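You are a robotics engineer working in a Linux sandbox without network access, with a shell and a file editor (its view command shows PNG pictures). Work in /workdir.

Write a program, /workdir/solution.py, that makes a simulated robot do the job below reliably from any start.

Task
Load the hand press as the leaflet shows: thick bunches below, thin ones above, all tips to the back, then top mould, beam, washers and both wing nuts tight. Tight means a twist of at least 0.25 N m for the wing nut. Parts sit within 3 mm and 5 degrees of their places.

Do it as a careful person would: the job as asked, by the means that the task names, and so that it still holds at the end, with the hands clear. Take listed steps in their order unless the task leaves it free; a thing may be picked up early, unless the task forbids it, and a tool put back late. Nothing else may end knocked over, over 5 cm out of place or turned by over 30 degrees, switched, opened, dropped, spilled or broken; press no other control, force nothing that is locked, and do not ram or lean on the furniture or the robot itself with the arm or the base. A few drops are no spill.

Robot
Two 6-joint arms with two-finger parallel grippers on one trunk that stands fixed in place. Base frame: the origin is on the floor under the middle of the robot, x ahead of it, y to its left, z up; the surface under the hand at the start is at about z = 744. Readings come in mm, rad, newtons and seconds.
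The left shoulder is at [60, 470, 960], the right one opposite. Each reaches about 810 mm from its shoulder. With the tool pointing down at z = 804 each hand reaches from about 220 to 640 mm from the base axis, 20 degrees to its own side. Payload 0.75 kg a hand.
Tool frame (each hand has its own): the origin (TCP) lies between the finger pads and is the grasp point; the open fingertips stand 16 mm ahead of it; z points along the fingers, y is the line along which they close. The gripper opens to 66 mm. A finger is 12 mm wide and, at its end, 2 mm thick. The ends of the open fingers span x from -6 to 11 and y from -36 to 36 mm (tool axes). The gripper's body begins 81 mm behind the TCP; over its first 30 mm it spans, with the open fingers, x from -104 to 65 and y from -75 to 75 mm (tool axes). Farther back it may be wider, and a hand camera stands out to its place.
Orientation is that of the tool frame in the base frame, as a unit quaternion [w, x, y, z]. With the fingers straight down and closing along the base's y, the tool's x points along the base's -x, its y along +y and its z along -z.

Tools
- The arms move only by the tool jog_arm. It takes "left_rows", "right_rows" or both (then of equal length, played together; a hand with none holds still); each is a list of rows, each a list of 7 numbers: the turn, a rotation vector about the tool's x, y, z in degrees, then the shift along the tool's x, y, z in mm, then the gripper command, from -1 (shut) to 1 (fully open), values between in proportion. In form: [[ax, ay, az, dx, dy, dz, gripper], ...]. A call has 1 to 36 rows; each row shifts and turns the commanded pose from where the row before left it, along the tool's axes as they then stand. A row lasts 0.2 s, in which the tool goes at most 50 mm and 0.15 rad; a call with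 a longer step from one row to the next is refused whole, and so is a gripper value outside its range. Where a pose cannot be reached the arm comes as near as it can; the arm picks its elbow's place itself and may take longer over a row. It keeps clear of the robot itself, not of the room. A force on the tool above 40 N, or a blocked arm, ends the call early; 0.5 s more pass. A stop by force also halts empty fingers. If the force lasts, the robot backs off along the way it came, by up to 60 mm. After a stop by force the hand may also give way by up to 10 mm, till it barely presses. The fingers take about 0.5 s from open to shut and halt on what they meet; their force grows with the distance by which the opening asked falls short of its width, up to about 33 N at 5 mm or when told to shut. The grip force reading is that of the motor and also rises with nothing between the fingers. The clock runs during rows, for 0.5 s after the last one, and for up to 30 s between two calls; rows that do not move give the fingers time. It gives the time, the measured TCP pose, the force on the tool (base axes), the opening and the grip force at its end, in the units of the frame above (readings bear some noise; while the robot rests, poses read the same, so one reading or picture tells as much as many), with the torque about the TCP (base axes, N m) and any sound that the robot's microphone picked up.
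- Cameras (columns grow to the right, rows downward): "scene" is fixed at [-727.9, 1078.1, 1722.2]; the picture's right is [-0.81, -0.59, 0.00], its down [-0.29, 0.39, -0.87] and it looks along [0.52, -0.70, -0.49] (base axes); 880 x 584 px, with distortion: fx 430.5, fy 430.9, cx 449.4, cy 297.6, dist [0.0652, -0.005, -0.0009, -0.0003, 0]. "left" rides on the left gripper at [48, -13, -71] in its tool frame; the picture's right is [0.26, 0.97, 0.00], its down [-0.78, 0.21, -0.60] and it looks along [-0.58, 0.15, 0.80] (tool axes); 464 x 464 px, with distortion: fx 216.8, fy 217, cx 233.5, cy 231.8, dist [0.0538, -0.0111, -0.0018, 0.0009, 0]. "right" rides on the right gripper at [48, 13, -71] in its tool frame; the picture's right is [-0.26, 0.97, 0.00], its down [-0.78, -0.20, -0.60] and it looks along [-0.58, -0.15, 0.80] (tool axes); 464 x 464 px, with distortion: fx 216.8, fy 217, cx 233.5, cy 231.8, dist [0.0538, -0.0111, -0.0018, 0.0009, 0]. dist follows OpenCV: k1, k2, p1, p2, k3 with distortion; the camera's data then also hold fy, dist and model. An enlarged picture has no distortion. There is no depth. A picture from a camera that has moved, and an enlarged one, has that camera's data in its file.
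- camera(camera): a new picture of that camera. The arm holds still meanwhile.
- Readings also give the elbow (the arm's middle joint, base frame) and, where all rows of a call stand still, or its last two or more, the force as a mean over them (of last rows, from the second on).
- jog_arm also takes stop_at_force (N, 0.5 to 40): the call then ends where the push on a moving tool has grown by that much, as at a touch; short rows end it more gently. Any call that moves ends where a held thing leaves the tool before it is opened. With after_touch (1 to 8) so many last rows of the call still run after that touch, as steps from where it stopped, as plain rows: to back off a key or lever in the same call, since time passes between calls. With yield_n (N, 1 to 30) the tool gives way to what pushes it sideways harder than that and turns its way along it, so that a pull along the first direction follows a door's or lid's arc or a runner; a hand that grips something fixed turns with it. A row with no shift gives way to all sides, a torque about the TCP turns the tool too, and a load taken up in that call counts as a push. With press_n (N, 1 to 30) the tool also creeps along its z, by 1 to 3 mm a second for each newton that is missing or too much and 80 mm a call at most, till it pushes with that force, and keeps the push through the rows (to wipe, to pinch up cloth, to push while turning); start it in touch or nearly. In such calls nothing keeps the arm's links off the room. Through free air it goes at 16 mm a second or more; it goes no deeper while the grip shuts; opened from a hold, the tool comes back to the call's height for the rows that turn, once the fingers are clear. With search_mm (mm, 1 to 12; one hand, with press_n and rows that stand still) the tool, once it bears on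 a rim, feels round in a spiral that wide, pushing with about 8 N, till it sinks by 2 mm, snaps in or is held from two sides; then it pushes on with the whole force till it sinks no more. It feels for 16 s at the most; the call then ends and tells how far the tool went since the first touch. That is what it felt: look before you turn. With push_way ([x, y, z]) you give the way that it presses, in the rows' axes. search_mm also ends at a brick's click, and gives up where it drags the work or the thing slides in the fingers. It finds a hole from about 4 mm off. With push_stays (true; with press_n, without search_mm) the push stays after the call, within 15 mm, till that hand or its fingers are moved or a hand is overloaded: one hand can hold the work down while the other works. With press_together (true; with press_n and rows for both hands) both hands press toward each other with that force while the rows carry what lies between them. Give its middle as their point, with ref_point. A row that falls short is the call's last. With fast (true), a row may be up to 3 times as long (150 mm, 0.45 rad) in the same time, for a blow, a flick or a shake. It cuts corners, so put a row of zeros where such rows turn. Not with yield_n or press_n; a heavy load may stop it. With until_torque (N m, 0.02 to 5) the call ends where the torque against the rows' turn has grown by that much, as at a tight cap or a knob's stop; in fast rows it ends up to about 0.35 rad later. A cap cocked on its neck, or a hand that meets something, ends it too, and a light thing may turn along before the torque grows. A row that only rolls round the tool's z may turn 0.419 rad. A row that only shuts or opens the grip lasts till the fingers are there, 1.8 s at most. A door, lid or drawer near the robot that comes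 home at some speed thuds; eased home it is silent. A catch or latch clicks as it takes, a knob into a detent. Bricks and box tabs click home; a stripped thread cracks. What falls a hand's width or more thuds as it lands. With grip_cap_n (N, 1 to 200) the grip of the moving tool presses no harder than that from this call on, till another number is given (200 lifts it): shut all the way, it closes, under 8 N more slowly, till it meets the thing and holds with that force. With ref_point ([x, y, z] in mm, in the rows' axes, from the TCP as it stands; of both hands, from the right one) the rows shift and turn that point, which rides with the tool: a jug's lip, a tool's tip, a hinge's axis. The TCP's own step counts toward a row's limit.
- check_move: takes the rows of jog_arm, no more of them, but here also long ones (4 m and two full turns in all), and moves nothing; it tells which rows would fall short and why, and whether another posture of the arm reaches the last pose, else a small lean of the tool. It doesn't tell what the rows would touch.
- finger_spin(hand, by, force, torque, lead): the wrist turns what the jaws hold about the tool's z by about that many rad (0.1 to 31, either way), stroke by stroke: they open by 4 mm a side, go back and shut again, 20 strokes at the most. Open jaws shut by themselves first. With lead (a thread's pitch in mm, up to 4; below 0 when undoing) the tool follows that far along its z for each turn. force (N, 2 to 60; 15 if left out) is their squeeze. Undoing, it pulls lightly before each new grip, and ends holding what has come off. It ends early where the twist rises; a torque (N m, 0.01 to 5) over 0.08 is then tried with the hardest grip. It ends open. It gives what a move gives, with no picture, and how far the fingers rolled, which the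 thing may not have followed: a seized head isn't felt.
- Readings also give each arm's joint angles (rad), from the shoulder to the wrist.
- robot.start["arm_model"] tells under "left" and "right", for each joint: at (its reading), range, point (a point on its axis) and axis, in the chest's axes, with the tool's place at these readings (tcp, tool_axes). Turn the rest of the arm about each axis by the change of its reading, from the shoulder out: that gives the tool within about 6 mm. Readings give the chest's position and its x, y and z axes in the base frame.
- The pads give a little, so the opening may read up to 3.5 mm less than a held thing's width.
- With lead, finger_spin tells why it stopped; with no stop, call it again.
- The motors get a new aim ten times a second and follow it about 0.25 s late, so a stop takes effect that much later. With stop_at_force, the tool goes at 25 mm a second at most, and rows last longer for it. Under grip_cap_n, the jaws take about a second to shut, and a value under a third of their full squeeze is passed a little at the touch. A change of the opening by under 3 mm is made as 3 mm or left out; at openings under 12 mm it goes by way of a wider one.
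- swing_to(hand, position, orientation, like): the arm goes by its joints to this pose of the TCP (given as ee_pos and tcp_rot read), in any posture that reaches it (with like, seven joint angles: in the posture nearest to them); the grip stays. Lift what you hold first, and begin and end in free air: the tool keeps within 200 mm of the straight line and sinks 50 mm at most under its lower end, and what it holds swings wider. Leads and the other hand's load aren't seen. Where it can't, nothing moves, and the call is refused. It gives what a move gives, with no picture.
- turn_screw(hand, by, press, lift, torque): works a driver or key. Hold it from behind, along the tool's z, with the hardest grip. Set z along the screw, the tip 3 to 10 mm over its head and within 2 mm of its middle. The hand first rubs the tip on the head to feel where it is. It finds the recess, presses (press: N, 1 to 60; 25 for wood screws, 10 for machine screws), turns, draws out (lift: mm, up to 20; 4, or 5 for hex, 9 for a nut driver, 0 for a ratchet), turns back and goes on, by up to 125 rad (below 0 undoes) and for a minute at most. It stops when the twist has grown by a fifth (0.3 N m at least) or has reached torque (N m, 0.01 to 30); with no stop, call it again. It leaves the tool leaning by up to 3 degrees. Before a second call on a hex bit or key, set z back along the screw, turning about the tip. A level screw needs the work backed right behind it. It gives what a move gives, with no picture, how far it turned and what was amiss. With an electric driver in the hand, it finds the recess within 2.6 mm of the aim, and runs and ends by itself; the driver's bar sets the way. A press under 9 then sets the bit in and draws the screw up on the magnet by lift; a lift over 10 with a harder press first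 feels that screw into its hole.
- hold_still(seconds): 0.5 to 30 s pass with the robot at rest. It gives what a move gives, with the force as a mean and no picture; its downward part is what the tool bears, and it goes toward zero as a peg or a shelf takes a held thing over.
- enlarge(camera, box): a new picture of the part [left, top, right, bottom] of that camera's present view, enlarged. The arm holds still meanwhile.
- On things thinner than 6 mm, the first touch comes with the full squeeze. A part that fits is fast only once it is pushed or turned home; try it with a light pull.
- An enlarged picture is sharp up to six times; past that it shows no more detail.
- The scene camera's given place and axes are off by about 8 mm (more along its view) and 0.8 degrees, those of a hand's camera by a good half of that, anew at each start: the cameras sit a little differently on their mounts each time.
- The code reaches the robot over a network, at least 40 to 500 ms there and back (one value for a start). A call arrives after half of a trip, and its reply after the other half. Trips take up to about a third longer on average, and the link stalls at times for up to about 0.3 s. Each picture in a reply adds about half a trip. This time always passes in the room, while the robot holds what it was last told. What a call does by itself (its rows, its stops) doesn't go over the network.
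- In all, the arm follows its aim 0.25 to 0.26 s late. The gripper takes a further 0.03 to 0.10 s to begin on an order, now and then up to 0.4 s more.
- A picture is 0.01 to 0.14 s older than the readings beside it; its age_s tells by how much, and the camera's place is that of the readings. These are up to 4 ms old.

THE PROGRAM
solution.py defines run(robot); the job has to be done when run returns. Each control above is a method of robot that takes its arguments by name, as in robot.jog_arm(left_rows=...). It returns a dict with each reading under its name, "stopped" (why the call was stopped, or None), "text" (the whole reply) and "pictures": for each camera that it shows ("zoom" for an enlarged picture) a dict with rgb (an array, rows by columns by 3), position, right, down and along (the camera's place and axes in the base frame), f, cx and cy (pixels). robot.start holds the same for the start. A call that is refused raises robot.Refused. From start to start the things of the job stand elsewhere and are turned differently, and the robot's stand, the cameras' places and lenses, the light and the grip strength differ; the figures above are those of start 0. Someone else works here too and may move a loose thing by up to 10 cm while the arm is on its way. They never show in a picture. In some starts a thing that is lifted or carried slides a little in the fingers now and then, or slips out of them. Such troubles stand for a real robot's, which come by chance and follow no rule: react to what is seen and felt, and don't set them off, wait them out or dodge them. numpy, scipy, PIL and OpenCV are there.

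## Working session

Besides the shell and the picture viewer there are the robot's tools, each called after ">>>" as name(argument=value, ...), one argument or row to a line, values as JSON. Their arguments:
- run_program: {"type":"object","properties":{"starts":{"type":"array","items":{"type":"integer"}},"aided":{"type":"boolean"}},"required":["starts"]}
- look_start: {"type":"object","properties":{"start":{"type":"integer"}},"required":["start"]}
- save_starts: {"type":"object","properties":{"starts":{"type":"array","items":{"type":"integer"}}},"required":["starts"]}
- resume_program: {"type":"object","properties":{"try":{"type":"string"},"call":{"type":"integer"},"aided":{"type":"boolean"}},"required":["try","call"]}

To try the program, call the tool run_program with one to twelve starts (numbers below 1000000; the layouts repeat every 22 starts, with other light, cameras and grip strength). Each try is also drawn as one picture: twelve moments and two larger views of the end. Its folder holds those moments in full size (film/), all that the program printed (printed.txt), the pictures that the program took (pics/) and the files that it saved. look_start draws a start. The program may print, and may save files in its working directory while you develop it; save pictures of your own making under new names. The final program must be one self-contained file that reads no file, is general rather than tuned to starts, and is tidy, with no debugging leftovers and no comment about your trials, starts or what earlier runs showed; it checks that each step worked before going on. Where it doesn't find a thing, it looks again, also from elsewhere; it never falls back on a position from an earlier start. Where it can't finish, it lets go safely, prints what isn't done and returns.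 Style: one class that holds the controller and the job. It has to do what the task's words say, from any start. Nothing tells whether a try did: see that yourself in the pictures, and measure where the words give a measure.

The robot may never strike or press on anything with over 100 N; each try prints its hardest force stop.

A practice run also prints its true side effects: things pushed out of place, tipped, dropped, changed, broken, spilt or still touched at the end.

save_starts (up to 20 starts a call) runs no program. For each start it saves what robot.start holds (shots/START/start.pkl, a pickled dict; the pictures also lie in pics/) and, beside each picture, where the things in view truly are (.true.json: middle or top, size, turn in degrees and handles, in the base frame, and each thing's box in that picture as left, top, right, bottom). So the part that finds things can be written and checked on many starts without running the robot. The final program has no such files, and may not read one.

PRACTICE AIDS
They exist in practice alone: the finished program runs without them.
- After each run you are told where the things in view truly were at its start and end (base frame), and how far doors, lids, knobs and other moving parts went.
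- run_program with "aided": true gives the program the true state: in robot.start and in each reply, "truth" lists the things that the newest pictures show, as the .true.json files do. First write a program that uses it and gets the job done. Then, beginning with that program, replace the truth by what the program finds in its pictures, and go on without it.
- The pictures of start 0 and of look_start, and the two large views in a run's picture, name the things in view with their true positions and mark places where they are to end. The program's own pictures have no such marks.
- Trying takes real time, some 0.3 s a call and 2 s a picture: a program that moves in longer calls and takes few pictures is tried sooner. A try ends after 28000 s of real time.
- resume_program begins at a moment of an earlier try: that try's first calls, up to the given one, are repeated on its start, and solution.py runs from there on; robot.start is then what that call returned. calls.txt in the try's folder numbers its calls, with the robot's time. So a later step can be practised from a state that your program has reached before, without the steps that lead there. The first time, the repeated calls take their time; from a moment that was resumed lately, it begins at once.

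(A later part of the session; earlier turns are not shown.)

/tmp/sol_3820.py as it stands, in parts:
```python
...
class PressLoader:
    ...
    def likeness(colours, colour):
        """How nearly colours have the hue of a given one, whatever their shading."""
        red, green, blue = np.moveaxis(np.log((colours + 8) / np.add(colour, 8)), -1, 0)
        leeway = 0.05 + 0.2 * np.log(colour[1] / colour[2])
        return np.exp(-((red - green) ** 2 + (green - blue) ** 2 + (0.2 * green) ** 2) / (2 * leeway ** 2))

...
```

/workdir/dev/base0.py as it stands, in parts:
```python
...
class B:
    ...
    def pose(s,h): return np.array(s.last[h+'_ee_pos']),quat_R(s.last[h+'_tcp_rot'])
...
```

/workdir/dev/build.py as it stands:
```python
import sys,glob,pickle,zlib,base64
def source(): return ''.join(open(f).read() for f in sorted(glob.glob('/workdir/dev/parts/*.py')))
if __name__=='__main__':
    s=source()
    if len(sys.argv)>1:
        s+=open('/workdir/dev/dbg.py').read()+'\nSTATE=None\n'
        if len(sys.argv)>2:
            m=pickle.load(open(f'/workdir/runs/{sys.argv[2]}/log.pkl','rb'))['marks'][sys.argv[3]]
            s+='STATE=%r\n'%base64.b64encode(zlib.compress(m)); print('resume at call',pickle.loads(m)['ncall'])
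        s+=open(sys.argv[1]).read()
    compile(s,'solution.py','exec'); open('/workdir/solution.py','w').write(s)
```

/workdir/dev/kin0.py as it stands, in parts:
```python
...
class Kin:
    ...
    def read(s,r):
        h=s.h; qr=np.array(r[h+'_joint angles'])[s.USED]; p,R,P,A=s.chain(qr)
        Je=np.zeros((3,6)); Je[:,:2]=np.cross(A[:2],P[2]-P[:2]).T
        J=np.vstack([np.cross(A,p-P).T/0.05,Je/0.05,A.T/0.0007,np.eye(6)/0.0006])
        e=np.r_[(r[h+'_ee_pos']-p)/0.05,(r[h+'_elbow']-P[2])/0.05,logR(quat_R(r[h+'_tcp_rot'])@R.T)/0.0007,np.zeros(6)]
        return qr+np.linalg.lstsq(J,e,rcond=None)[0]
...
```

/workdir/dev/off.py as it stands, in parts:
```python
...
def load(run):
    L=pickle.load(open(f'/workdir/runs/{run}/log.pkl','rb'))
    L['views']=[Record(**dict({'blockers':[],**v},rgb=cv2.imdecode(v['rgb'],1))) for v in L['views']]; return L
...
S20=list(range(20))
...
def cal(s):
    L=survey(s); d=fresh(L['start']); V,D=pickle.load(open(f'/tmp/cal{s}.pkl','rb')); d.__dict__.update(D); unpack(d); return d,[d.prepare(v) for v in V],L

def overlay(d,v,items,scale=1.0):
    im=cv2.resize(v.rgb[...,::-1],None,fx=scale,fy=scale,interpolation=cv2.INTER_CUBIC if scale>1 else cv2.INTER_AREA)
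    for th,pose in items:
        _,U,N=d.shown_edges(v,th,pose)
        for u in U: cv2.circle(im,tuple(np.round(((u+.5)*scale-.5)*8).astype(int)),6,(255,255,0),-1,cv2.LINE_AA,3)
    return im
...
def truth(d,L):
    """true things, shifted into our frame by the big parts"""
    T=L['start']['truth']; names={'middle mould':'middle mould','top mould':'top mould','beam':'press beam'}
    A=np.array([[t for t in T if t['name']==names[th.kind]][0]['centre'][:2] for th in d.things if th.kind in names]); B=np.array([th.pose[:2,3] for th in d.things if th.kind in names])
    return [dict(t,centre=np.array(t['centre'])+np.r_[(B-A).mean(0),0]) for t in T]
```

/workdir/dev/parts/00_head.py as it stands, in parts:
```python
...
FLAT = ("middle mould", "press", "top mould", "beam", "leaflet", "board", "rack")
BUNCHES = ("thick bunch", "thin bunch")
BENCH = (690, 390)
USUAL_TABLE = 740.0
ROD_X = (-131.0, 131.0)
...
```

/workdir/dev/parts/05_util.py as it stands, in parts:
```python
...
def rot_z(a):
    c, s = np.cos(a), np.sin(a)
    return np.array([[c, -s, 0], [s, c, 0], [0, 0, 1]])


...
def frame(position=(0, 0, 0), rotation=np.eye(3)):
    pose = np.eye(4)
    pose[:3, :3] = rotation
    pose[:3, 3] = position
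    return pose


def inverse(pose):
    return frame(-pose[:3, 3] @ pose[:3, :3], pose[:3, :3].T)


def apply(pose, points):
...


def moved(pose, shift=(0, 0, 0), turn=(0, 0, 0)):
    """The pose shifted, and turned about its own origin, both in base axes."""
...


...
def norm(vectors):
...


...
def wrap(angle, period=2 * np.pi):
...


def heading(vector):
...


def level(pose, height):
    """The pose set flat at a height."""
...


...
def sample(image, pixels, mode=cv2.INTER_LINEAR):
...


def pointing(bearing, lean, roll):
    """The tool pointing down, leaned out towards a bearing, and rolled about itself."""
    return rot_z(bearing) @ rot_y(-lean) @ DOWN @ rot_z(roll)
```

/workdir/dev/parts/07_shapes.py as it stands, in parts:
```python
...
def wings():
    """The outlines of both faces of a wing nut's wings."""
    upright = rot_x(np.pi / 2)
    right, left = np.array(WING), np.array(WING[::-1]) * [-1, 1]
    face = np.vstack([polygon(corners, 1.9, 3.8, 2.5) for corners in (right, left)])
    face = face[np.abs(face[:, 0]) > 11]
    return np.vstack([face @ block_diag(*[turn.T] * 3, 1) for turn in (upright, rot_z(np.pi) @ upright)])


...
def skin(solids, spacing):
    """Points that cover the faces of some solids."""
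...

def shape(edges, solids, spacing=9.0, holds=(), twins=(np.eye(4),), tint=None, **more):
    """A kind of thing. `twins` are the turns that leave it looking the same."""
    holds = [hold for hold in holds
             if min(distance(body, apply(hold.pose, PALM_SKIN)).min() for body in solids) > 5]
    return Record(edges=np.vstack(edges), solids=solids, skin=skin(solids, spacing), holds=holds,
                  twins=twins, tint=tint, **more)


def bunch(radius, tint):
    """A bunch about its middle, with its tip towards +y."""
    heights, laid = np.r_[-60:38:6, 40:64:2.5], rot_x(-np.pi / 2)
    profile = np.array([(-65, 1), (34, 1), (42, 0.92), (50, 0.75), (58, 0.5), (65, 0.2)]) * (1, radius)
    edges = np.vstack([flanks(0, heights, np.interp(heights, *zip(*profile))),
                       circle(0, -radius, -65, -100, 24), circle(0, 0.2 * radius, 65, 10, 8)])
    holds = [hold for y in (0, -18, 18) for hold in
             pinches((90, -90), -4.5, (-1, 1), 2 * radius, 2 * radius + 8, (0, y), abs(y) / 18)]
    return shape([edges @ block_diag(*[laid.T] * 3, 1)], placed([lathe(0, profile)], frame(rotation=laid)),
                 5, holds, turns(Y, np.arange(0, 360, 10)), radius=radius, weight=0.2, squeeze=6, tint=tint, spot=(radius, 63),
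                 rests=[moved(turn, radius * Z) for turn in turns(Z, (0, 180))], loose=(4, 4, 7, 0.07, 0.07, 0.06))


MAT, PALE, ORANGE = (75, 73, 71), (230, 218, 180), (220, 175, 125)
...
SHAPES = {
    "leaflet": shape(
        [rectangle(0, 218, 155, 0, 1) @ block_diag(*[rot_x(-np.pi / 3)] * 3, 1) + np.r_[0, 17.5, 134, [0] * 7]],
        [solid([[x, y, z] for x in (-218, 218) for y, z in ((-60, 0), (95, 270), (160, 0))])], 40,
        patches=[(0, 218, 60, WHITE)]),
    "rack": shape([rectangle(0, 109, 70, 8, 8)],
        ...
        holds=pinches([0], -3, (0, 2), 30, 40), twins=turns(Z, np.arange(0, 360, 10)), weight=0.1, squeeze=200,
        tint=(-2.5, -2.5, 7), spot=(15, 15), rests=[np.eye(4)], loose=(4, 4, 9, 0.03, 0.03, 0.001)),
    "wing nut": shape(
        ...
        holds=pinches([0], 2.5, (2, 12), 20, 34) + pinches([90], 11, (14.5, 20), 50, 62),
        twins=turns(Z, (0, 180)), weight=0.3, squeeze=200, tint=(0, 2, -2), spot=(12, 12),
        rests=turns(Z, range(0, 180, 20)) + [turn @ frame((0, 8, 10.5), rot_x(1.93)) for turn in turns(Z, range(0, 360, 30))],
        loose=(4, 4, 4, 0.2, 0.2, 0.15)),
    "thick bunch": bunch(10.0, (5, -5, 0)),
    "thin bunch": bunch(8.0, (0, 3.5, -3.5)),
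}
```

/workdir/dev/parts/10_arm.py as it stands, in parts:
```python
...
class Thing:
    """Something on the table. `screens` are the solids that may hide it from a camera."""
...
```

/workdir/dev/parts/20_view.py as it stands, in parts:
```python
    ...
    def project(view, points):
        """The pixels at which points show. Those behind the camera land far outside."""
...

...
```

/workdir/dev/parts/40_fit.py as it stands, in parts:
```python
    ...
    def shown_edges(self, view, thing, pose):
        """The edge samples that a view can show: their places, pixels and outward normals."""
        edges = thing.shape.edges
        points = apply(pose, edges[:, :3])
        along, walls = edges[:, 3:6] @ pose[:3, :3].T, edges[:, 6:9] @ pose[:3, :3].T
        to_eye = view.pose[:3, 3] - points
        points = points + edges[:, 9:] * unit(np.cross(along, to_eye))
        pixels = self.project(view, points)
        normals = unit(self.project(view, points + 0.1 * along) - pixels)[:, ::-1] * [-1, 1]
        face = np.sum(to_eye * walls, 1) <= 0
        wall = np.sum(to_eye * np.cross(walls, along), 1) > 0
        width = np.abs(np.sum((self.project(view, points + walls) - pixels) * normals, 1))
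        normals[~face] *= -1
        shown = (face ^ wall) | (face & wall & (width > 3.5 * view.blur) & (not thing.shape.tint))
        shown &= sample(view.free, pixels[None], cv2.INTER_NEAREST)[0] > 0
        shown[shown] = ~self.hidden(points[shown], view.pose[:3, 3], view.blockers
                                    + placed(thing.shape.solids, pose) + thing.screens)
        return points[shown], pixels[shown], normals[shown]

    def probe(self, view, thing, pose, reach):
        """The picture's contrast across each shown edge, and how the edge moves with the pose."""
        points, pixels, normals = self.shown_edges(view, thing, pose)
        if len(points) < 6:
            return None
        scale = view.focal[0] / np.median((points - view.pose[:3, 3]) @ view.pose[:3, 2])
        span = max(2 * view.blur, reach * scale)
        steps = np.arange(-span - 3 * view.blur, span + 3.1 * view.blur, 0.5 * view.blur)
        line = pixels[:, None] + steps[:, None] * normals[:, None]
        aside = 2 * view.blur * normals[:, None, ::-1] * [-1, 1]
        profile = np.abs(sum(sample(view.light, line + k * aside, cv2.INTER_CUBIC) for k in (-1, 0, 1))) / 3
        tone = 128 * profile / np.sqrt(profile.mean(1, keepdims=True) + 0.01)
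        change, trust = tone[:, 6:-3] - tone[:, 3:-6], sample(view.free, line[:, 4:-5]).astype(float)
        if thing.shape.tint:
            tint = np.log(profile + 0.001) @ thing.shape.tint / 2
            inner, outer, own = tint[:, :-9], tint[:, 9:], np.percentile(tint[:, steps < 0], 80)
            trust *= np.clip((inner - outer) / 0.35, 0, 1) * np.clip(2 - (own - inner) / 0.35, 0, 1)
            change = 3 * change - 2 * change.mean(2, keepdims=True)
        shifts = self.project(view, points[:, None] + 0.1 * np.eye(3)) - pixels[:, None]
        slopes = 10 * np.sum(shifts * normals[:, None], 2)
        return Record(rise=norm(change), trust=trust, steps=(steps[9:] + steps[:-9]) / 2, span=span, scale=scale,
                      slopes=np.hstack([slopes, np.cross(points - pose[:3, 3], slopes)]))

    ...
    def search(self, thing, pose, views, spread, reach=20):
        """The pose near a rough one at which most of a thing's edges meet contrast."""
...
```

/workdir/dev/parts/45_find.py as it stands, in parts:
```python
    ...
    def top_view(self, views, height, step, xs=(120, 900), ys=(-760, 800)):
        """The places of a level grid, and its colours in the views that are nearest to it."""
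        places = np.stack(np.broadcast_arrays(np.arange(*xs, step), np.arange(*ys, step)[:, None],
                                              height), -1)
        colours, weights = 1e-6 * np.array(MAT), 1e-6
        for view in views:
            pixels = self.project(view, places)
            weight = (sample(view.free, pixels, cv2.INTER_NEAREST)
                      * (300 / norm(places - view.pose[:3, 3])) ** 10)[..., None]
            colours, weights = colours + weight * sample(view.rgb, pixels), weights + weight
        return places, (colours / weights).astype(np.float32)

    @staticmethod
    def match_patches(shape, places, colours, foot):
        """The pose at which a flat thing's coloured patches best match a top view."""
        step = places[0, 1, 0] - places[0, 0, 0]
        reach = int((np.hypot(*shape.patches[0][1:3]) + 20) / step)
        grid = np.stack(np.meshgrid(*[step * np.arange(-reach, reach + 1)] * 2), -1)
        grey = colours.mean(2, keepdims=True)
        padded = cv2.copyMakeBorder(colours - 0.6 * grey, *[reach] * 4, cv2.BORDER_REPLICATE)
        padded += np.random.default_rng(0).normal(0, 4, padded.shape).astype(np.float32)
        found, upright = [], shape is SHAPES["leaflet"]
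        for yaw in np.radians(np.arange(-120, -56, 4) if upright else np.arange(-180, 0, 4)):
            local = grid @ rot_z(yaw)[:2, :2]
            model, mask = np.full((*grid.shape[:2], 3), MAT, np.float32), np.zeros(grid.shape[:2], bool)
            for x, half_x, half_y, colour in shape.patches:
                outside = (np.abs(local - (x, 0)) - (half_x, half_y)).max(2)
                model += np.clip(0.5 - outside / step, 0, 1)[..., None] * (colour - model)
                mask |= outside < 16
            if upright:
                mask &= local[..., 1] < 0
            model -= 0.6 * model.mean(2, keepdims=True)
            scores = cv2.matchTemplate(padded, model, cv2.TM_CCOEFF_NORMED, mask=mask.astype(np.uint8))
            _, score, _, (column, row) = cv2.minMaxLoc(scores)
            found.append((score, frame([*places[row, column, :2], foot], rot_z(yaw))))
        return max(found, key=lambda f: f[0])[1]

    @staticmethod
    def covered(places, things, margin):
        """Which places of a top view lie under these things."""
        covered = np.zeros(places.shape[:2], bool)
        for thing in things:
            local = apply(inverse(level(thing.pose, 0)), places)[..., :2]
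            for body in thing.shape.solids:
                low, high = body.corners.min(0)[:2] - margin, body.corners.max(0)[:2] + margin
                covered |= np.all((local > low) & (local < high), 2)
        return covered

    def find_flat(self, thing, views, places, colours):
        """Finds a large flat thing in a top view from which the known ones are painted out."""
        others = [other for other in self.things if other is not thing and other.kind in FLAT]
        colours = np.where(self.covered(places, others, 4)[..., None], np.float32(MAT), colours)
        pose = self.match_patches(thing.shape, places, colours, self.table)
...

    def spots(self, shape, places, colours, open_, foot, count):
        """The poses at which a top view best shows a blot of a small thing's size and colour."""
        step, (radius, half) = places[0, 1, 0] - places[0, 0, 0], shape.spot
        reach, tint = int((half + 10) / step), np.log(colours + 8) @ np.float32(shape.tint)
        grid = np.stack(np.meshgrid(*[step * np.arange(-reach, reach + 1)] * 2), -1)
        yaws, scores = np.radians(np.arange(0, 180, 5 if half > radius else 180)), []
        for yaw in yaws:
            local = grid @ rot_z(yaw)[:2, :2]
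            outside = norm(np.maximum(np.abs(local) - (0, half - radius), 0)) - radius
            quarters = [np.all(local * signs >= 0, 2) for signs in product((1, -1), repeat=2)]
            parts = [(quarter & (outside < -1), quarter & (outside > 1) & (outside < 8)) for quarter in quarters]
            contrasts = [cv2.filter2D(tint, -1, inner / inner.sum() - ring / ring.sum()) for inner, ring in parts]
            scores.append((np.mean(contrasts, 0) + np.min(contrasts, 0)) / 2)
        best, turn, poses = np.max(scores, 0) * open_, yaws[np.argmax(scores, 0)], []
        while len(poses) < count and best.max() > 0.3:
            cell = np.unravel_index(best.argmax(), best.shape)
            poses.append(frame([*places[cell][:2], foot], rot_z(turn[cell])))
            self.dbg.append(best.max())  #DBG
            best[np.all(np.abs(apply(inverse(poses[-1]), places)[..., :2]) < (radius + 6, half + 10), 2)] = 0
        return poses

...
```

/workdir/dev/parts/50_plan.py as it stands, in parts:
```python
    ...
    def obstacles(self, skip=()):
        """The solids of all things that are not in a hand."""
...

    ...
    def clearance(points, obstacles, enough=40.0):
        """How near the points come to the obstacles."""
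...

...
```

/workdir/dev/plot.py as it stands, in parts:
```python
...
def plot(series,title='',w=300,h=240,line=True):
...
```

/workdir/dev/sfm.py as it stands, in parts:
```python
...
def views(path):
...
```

View /tmp/m.png

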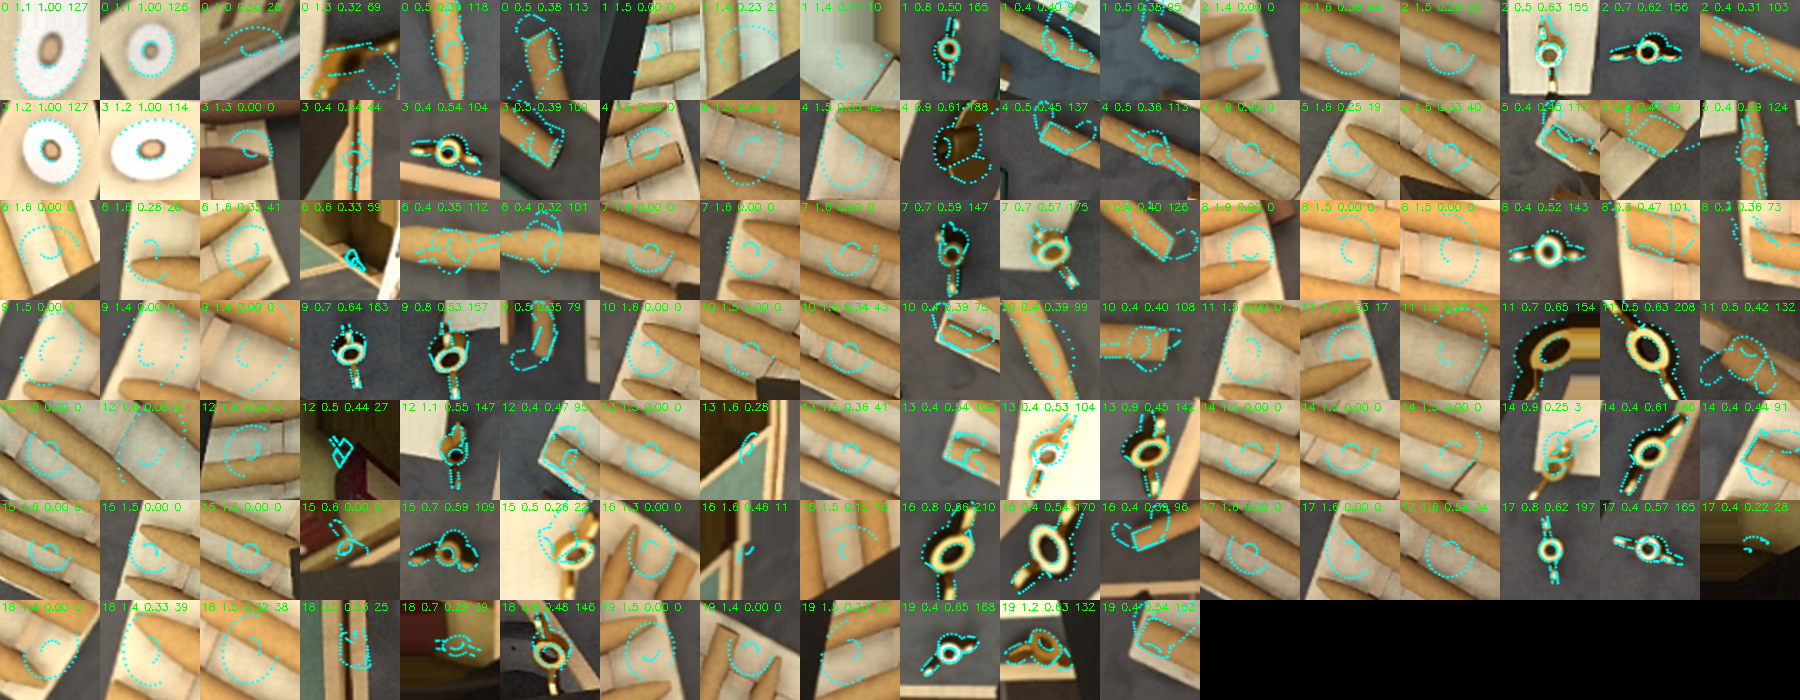

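```bash
cd /workdir/dev && python3 - <<'E'
p='parts/45_find.py'; s=open(p).read()
a=s.index("    def spots(")
s=s[:a]+'''    @staticmethod
    def spots(shape, places, colours, open_, count):
        """The level poses at which a top view best shows a blot of a small thing's size and tint."""
        step, (radius, half) = places[0, 1, 0] - places[0, 0, 0], shape.spot
        reach, tint = int((half + 10) / step), np.log(colours + 8) @ np.float32(shape.tint)
        grid = np.stack(np.meshgrid(*[step * np.arange(-reach, reach + 1)] * 2), -1)
        yaws, scores = np.radians(np.arange(0, 180, 5 if half > radius else 180)), []
        for yaw in yaws:
            local = grid @ rot_z(yaw)[:2, :2]
            outside = norm(np.maximum(np.abs(local) - (0, half - radius), 0)) - radius
            quarters = [np.all(local * signs >= 0, 2) for signs in product((1, -1), repeat=2)]
            parts = [(quarter & (outside < -1), quarter & (outside > 1) & (outside < 8)) for quarter in quarters]
            contrasts = [cv2.filter2D(tint, -1, inner / inner.sum() - ring / ring.sum()) for inner, ring in parts]
            scores.append((np.mean(contrasts, 0) + np.min(contrasts, 0)) / 2)
        best, turn, poses = np.max(scores, 0) * open_, yaws[np.argmax(scores, 0)], []
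        while len(poses) < count and best.max() > 0.15:
            cell = np.unravel_index(best.argmax(), best.shape)
            poses.append(frame(places[cell], rot_z(turn[cell])))
            DBG.append(best.max())  #DBG
            best[np.all(np.abs(apply(inverse(poses[-1]), places)[..., :2]) < (radius + 6, half + 10), 2)] = 0
        return poses

    def nearest_views(self, views, place, count=5):
        """The views that show a place largest."""
        showing = [view for view in views
                   if sample(view.free, self.project(view, [[place]]), cv2.INTER_NEAREST).any()]
        return sorted(showing, key=lambda view: norm(view.pose[:3, 3] - place) / view.focal[0])[:count]

    def colour(self, thing, pose, views):
        """The logarithm of a thing's usual colour in these views."""
        points = apply(pose, 0.8 * thing.shape.skin + 0.2 * thing.shape.skin.mean(0))
        pixels = [self.project(view, [points]) for view in views]
        return np.log(8.0 + np.vstack([sample(view.rgb, at)[sample(view.free, at) > 0]
                                       for view, at in zip(views, pixels)] + [MAT])).mean(0)

    def find_small(self, kind, views, places, colours, foot, count):
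        """Fits of a small kind of thing to its likeliest spots, the best first."""
        thing, fits = Thing(kind, None), []
        shape, solid = thing.shape, [t for t in self.things if t.kind not in ("rack", "board")]
        thing.screens = self.obstacles([t for t in self.things if t not in solid])
        open_ = np.all(np.abs(apply(inverse(self.press.pose), places)[..., :2]) < BENCH, 2)
        for spot in self.spots(shape, places, colours, open_ & ~self.covered(places, solid, 0), count):
            near, spot = self.nearest_views(views, spot[:3, 3]), level(spot, foot)
            fit = max((self.fit(thing, self.search(thing, spot @ rest, near, shape.loose, 12), near, shape.loose)
                       for rest in shape.rests), key=lambda fit: fit.merit)
            points = apply(fit.pose, shape.skin)
            fit.room = min(self.clearance(points, thing.screens), points[:, 2].min() - self.table)
            fit.spot = DBG.pop(0)  #DBG
            fit.colour = self.colour(thing, fit.pose, near)
            fits.append(fit)
        return fits
'''
open(p,'w').write(s)
p='parts/00_head.py'; s=open(p).read(); s=s.replace('USUAL_TABLE =','DBG = []  #DBG\nUSUAL_TABLE ='); open(p,'w').write(s)
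p='parts/40_fit.py'; s=open(p).read(); s=s.replace('(not thing.shape.tint)','(not thing.shape.matt)').replace('if thing.shape.tint:','if thing.shape.matt:'); open(p,'w').write(s)
p='parts/07_shapes.py'; s=open(p).read(); s=s.replace('tint=None, **more','matt=False, **more').replace('tint=tint, **more','matt=matt, **more').replace('squeeze=6, tint=tint,','squeeze=6, matt=True, tint=tint,').replace('tint=(-2.5, -2.5, 7)','matt=True, tint=(-2.5, -2.5, 7)'); open(p,'w').write(s)
E
cat > c14.py <<'E'
from off import *
from multiprocessing import Pool
cv2.setNumThreads(1)
def one(s):
    d,V,L=cal(s); T=truth(d,L); P,C=d.top_view(V,d.table+14,2.); out=[]
    for k,foot,n in (('thin bunch',4,12),('thick bunch',4,12),('washer',16,20),('wing nut',1,10)):
        F=d.find_small(k,V,P,C,d.table+foot,n)
        for i,f in enumerate(F):
            f.good=any(norm(t['centre']-f.pose[:3,3])<16 for t in T if t['name']==k); f.kind=k; f.s=s; f.rank=i
            c=apply(f.pose,SHAPES[k].skin.mean(0)); v=(d.nearest_views(V,c)+V)[0]; u=d.project(v,c); f.im=cv2.getRectSubPix(overlay(d,v,[(Thing(k,None),f.pose)],2),(100,100),tuple(u*2))
            if f.good and k in BUNCHES: d.things.append(Thing(k,f.pose))
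        out+=F
    return out
with Pool(2) as p: R=sum(p.map(one,list(map(int,sys.argv[1:])) or S20,1),[])
pickle.dump(R,open('/tmp/cands.pkl','wb'))
E
time python3 c14.py; cat > c15.py <<'E'
from off import *
R=pickle.load(open('/tmp/cands.pkl','rb')); ims=[]
for k in ('washer','wing nut'):
    for s in S20:
        F=sorted([f for f in R if f.s==s and f.kind==k],key=lambda f:-f.met*(f.share-.3))
        for i,f in enumerate(F): f.good=i<2
        if k=='wing nut':
          for f in F[:3]: cv2.putText(f.im,'%d %.1f %.2f %d'%(s,f.spot,f.share,f.met),(1,10),0,.35,(0,255,0),1); ims.append(f.im)
grid(ims,15,'/tmp/n.png'); ims=[]
for k in ('thin bunch','thick bunch','washer','wing nut'):
    G=[[f for f in R if f.kind==k and f.good==g] for g in (True,False)]
    print(k,len(G[0]),max(f.rank for f in G[0]),min(f.room for f in G[0]))
    ims.append(plot([([f.share for f in g],[f.met for f in g]) for g in G],k+' share/met',line=False))
    ims.append(plot([([f.colour[0]-f.colour[1] for f in g],[f.colour[1]-f.colour[2] for f in g]) for g in G],'rg/gb',line=False))
    ims.append(plot([([f.spot for f in g],[f.colour[1] for f in g]) for g in G],'spot/g',line=False))
grid(ims,6)
E
python3 c15.py
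```

```text
thin bunch 120 6 -5.945301134699548
thick bunch 120 10 -9.160205984302024
washer 40 19 -11.291567949226021
wing nut 40 8 -8.011269457879962
real	2m47.512s
user	5m26.573s
sys	0m4.518s
```

View /tmp/m.png

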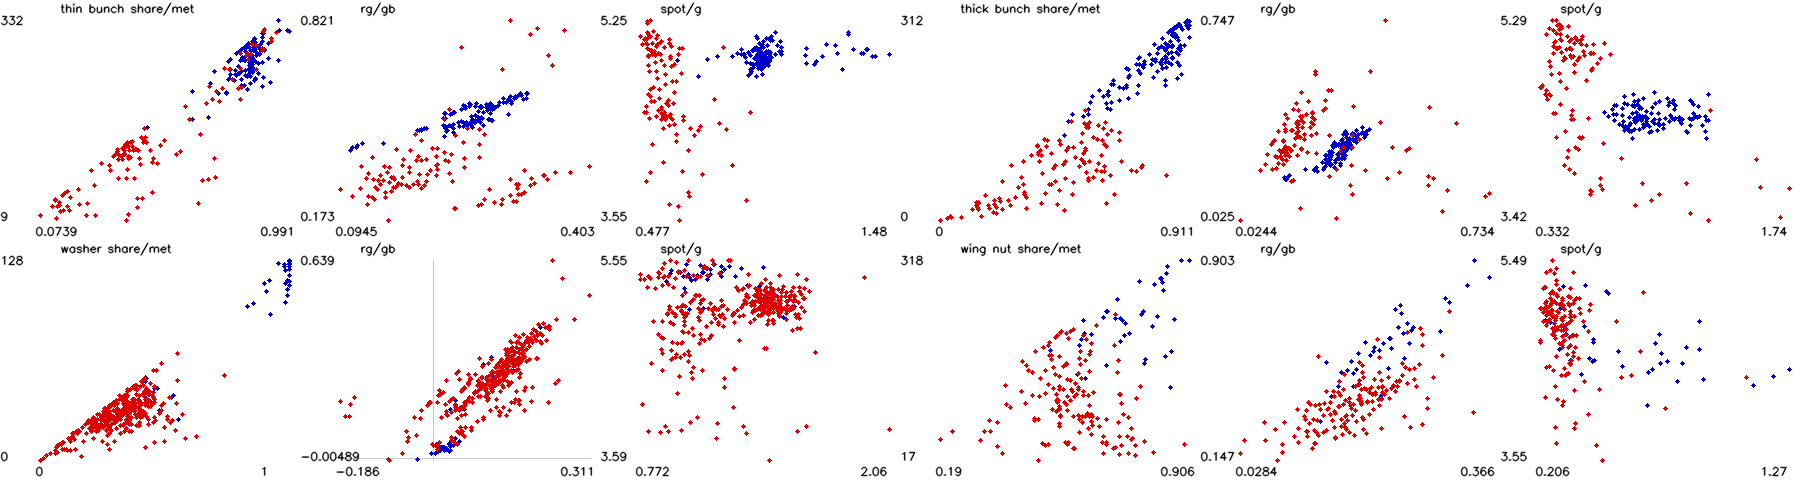

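View /tmp/n.png

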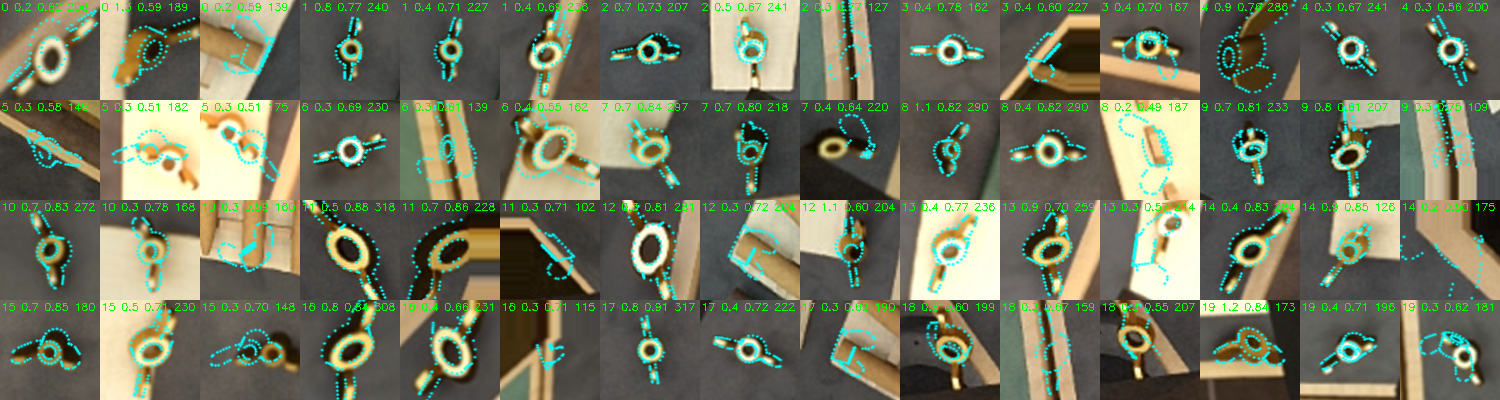

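```bash
cd /workdir/dev && cat c4.py; ls ../runs/017_start7 ; cat > c16.py <<'E'
from off import *
ims=[]
for s in map(int,sys.argv[1:]):
    d,V,L=cal(s); 
    P,C=d.top_view(V,d.table+12,2.,(150,800),(100,800)); row=[C.clip(0,255).astype(np.uint8)]
    for v in V: v.rgb=np.dstack([np.log(v.rgb+8.)@np.array(t) for t in ((0,1,-1),(-1.5,2.5,-1),(-1,2,-1))]).astype(np.float32)
    _,T=d.top_view(V,d.table+12,2.,(150,800),(100,800))
    for t in (T[...,0],T[...,1]): row.append(np.repeat((t*300+30).clip(0,255).astype(np.uint8)[...,None],3,2))
    ims+= [np.ascontiguousarray(r.transpose(1,0,2)[::-1,::-1,::-1]) for r in row]
grid(ims,6)
E
python3 c16.py 0 3 5 6 12 18
```

```text
from off import *
ims=[]
NP={0:[(106,238),(142,243)],1:[(198,120),(102,238)],2:[(49,217),(87,213)],3:[(68,169),(68,195)],4:[(181,162),(126,268)],5:[(93,201),(189,232)],6:[(178,165),(130,251)],8:[(237,97),(107,185)],11:[(196,228),(107,276)],12:[(85,186),(145,202)],14:[(42,218),(98,241)],17:[(59,180),(92,172)]}
if __name__=='__main__':
  for s in S12:
    d,V,L=cal(s); z=[t for t in L['start']['truth'] if t['name']=='middle mould'][0]['centre'][2]
    for a,b in NP[s]:
        c=np.array([900-2.5*b,760-2.5*a,z]); C=[]
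        for v in V:
            u=d.project(v,c)
            if u.min()>15 and u.max()<449 and d.past_fingers(v)[int(u[1]),int(u[0])]: C.append((norm(c-v.pose[:3,3]),v,u))
        C.sort(key=lambda a:a[0]); C=(C*2)[:2]
        for _,v,u in C:
            w=unit(c-v.pose[:3,3]); r=unit(np.cross(w,Z)); dn=np.cross(w,r); g=np.linspace(-42,42,140)
            im=cv2.remap(v.rgb,d.project(v,c+g[None,:,None]*r+g[:,None,None]*dn).astype(np.float32),None,cv2.INTER_CUBIC)[...,::-1].copy(); cv2.putText(im,f"{s} {np.degrees(np.arccos(-w[2])):.0f}",(2,12),0,0.45,(0,255,255),1); ims.append(im)
  grid(ims,12)
calls.txt
film
film.png
log.pkl
log.txt
pics
printed.txt
solution.py
```

View /tmp/m.png

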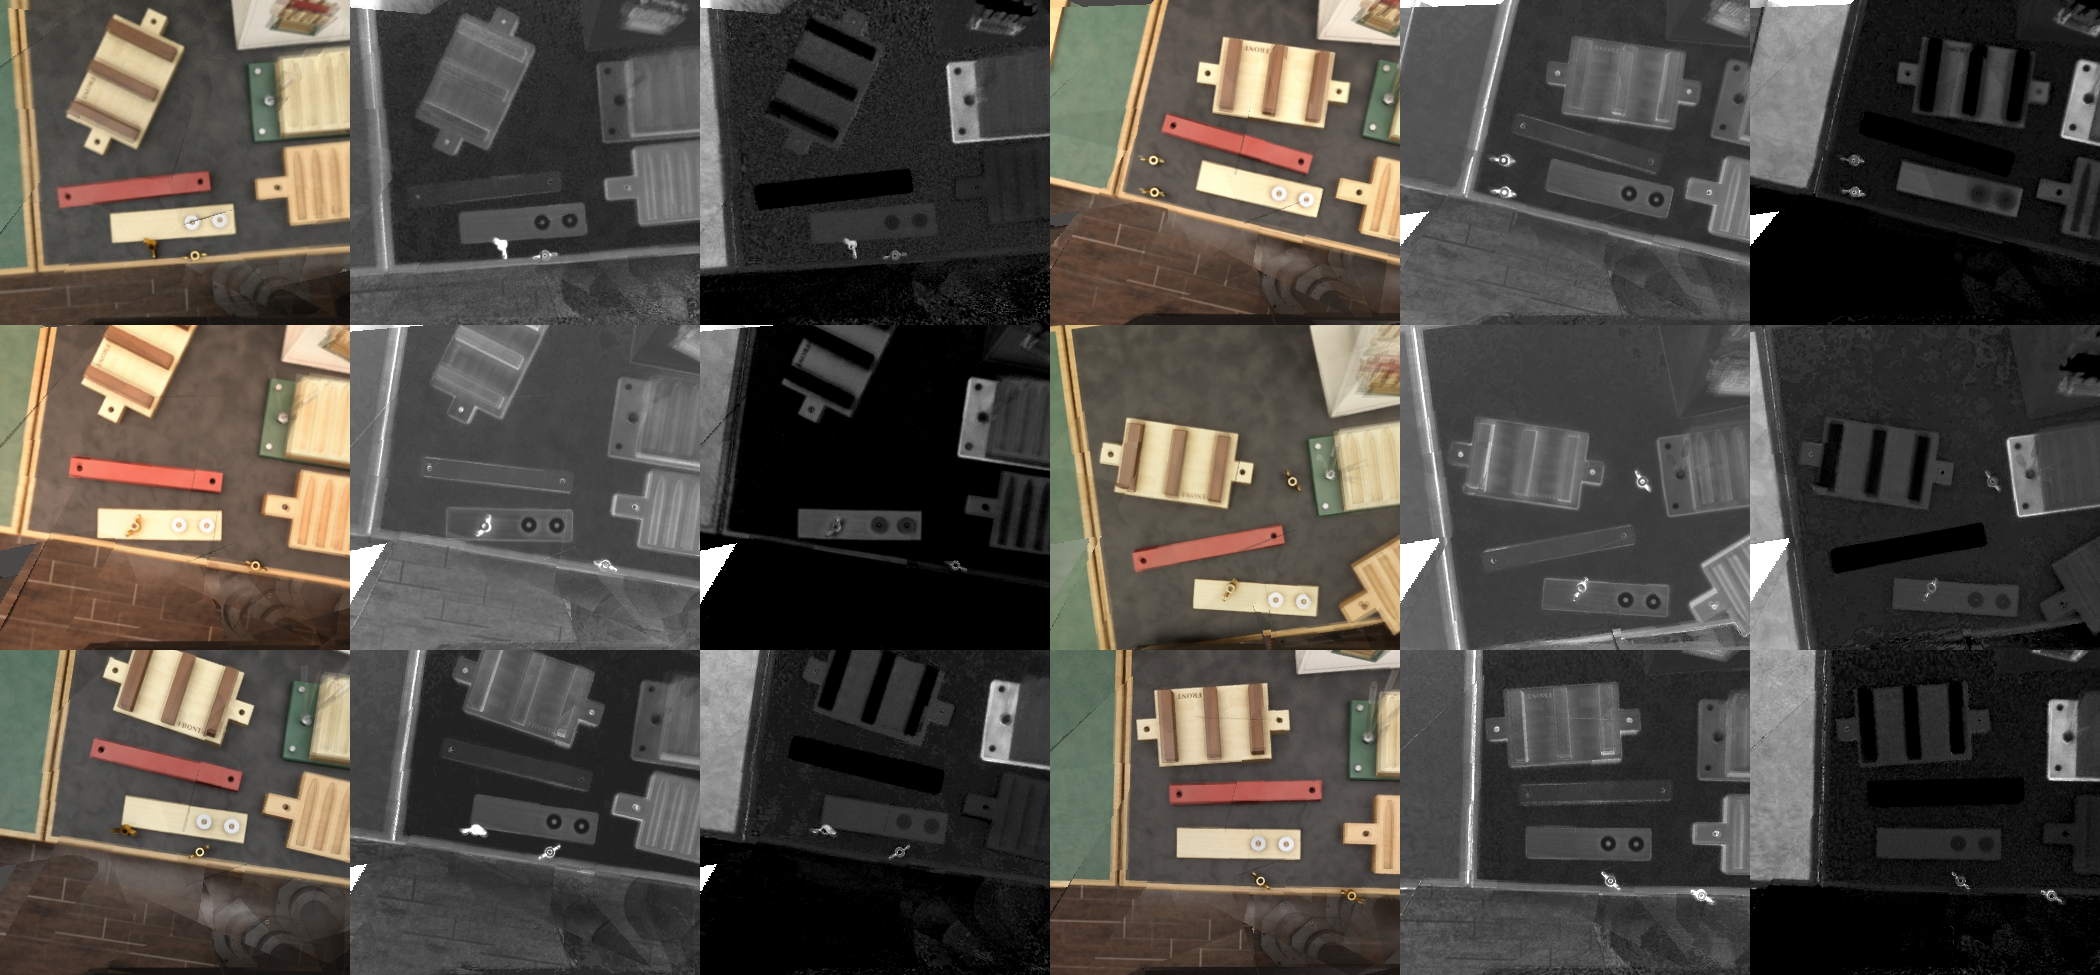

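```bash
cd /workdir/dev && python3 - <<'E'
p='parts/45_find.py'; s=open(p).read()
s=s.replace("colours, weights = 1e-6 * np.array(MAT), 1e-6","tones, weights = 1e-6 * tone(MAT), 1e-6")
s=s.replace("colours, weights = colours + weight * sample(view.rgb, pixels), weights + weight","tones, weights = tones + weight * tone(sample(view.rgb, pixels)), weights + weight")
s=s.replace("return places, (colours / weights).astype(np.float32)","return places, np.float32(np.exp(tones / weights) - 8)")
s=s.replace("np.log(colours + 8) @","tone(colours) @")
a=s.index("    def colour(")
s=s[:a]+'''    def likeness(self, thing, pose, views):
        """How well, from 0 to 1, the colour that views show at a pose suits a thing."""
        points = apply(pose, 0.8 * thing.shape.skin + 0.2 * thing.shape.middle)
        pixels = [self.project(view, [points]) for view in views]
        colours = [sample(view.rgb, at)[sample(view.free, at) > 0] for view, at in zip(views, pixels)]
        return alike(tone(np.vstack([*colours, MAT])).mean(0), thing.shape)

    def find_small(self, kind, views, places, colours, count):
        """Fits of a small kind of thing to its likeliest spots in a top view, the best first."""
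        thing, fits = Thing(kind, None), []
        shape, solid = thing.shape, [t for t in self.things if t.kind not in ("rack", "board")]
        thing.screens = self.obstacles([t for t in self.things if t not in solid])
        open_ = (np.all(np.abs(apply(inverse(self.press.pose), places)[..., :2]) < BENCH, 2)
                 * ~self.covered(places, solid, 0) * cv2.dilate(alike(tone(colours), shape), np.ones((9, 9))))
        for score, spot in self.spots(shape, places, colours, open_, count):
            near, spot = self.nearest_views(views, spot[:3, 3]), level(spot, self.table)
            fit = max((self.fit(thing, self.search(thing, spot @ rest, near, shape.loose, 12), near, shape.loose)
                       for rest in shape.rests), key=lambda fit: fit.merit)
            fit.worth = score * fit.met * fit.share * self.likeness(thing, fit.pose, near) / len(shape.edges)
            fit.spot = score  #DBG
            fits.append(fit)
        return sorted(fits, key=lambda fit: -fit.worth)
'''
s=s.replace('''            poses.append(frame(places[cell], rot_z(turn[cell])))
            DBG.append(best.max())  #DBG
            best[np.all(np.abs(apply(inverse(poses[-1]), places)[..., :2]) < (radius + 6, half + 10), 2)] = 0
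        return poses''','''            pose = frame(places[cell], rot_z(turn[cell]))
            found.append((best[cell], pose))
            best[np.all(np.abs(apply(inverse(pose), places)[..., :2]) < (1.7 * radius, half + 10), 2)] = 0
        return found''').replace("best, turn, poses =","best, turn, found =").replace("while len(poses) <","while len(found) <")
open(p,'w').write(s)
p='parts/05_util.py'; s=open(p).read()
s=s.replace('''def pointing(''','''def tone(colours):
    return np.log(np.add(colours, 8, dtype=np.float32))


def alike(tones, shape):
    """How near, from 0 to 1, tones are to a shape's colour. Hue counts more than warmth or brightness."""
    odds = (tones - tone(shape.colour)) @ np.array([[-16, 32, -16], [6, 0, -6], [0, 4, 0]]).T
    return np.exp(-np.sum(odds ** 2, -1) / (10 if shape.matt else 60))


def pointing(''')
open(p,'w').write(s)
p='parts/00_head.py'; s=open(p).read(); s=s.replace('DBG = []  #DBG\n',''); open(p,'w').write(s)
p='parts/40_fit.py'; s=open(p).read(); s=s.replace('tone = 128','shade = 128').replace('tone[:, 6:-3] - tone[:, 3:-6]','shade[:, 6:-3] - shade[:, 3:-6]'); open(p,'w').write(s)
p='parts/07_shapes.py'; s=open(p).read()
s=s.replace("""    return Record(edges=np.vstack(edges), solids=solids, skin=skin(solids, spacing), holds=holds,
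""","""    points = skin(solids, spacing)
    return Record(edges=np.vstack(edges), solids=solids, skin=points, middle=(points.min(0) + points.max(0)) / 2, holds=holds,
""")
s=s.replace("def bunch(radius, tint)","def bunch(radius, colour, tint)").replace("matt=True, tint=tint,","matt=True, colour=colour, tint=tint,").replace("moved(turn, radius * Z)","moved(turn, (radius + 4) * Z)")
s=s.replace("bunch(10.0, ","bunch(10.0, (102, 75, 55), ").replace("bunch(8.0, ","bunch(8.0, (173, 133, 77), ")
s=s.replace("tint=(-2.5, -2.5, 7), spot=(15, 15), rests=[np.eye(4)]","colour=(222, 216, 212), tint=(-2.5, -2.5, 7), spot=(15, 15), rests=[frame(2 * Z), frame(16 * Z)]")
s=s.replace("tint=(0, 2, -2), spot=(12, 12)","colour=(122, 96, 52), tint=(-4, 9, -5), spot=(14, 14)")
open(p,'w').write(s)
E
cat > c14.py <<'E'
from off import *
from multiprocessing import Pool
cv2.setNumThreads(1)
def one(s):
    d,V,L=cal(s); T=truth(d,L); P,C=d.top_view(V,d.table+14,2.); out=[]
    for k,n in (('thin bunch',6),('thick bunch',6),('washer',2),('wing nut',2)):
        F=d.find_small(k,V,P,C,n+3); m=0
        for i,f in enumerate(F):
            if d.clearance(apply(f.pose,[SHAPES[k].middle]),d.obstacles([t for t in d.things if t.kind in FLAT]))<3: continue
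            m+=1; f.good=m<=n; f.kind=k; f.s=s; f.rank=i
            if k in BUNCHES and f.good:
                t=min((t for t in T if t['name']==k),key=lambda t:norm(t['centre']-f.pose[:3,3])); e=norm(t['centre']-f.pose[:3,3]); an=np.degrees(wrap(heading(f.pose[:,1])-np.radians(t['yaw'])))
                if e>16 or abs(an)>5: print(s,k,e,an)
            c=apply(f.pose,SHAPES[k].skin.mean(0)); v=(d.nearest_views(V,c)+V)[0]; u=d.project(v,c); f.im=cv2.getRectSubPix(overlay(d,v,[(Thing(k,None),f.pose)],2),(100,100),tuple(u*2))
            if f.good: d.things.append(Thing(k,f.pose))
            out.append(f)
    return out
with Pool(2) as p: R=sum(p.map(one,list(map(int,sys.argv[1:])) or S20,1),[])
for k in ('thin bunch','thick bunch','washer','wing nut'):
    G=[sorted([(round(f.worth,2),round(f.spot,2),f.s) for f in R if f.kind==k and f.good==g]) for g in (True,False)]
    print(k,len(G[0]),np.array(G[0][:4]).tolist(),np.array(G[1][-4:]).tolist())
ims=[]
for f in R:
    if f.kind=='wing nut' and f.good: cv2.putText(f.im,'%d %.1f %.2f %d'%(f.s,f.spot,f.share,f.met),(1,10),0,.35,(0,255,0),1); ims.append(f.im)
grid(ims,14)
E
time python3 c14.py
```

```text
0 thin bunch 7.099387217285485 -178.46351298728993
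9 thick bunch 960.1619059935676 -117.25152532076737
thin bunch 120 [[0.5, 0.62, 0.0], [0.85, 0.68, 3.0], [0.98, 0.83, 3.0], [1.31, 0.9, 4.0]] [[0.46, 0.49, 7.0], [0.53, 0.62, 6.0], [0.56, 0.5, 16.0], [0.59, 0.8, 3.0]]
thick bunch 120 [[0.18, 1.09, 9.0], [0.65, 0.81, 5.0], [0.68, 0.81, 2.0], [0.8, 0.9, 16.0]] [[0.12, 0.4, 4.0], [0.14, 0.47, 14.0], [0.2, 0.43, 17.0], [0.21, 0.4, 6.0]]
washer 40 [[0.07, 0.89, 2.0], [0.11, 0.97, 2.0], [0.11, 0.97, 5.0], [0.12, 1.04, 10.0]] [[0.12, 1.01, 3.0], [0.12, 1.02, 12.0], [0.14, 0.96, 9.0], [0.15, 0.91, 0.0]]
wing nut 40 [[0.21, 0.49, 5.0], [0.53, 1.44, 1.0], [0.62, 0.93, 15.0], [0.7, 1.06, 6.0]] [[0.37, 0.61, 6.0], [0.51, 0.97, 1.0], [0.52, 1.18, 1.0], [0.83, 0.84, 3.0]]
real	1m57.048s
user	3m44.812s
sys	0m4.349s
```

View /tmp/m.png

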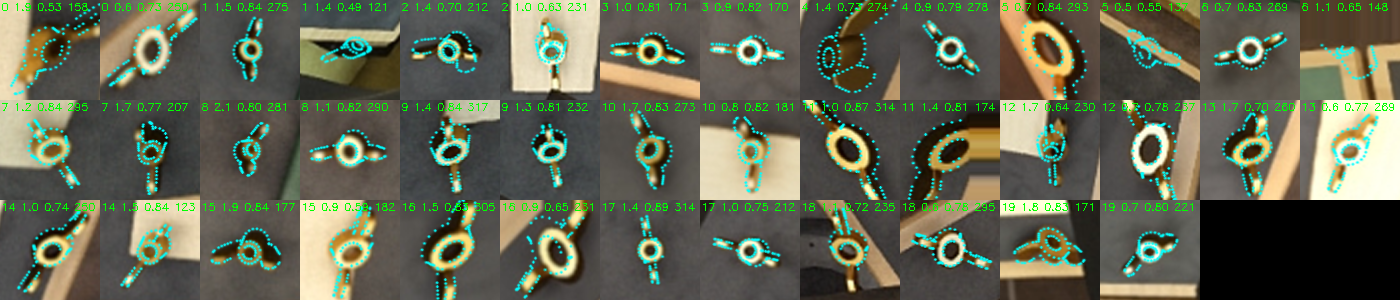

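```bash
cd /workdir/dev && cat > c16.py <<'E'
from off import *
ims=[]
for s,k in ((2,'washer'),(5,'washer'),(10,'washer'),(9,'thick bunch'),(5,'wing nut'),(6,'wing nut')):
    d,V,L=cal(s); sh=SHAPES[k]
    P,C=d.top_view(V,d.table+14,2.,(180,680),(-550,0) if 'bunch' in k else (150,700)); row=[C.clip(0,255).astype(np.uint8)]
    t=tone(C)@np.float32(sh.tint)
    for t in ((t-np.percentile(t,99.8))*120+255,alike(tone(C),sh)*255): row.append(np.repeat(t.clip(0,255).astype(np.uint8)[...,None],3,2))
    ims+= [np.ascontiguousarray(r.transpose(1,0,2)[::-1,::-1,::-1]) for r in row]
grid(ims,6)
E
python3 c16.py
```

```text
(no output)
```

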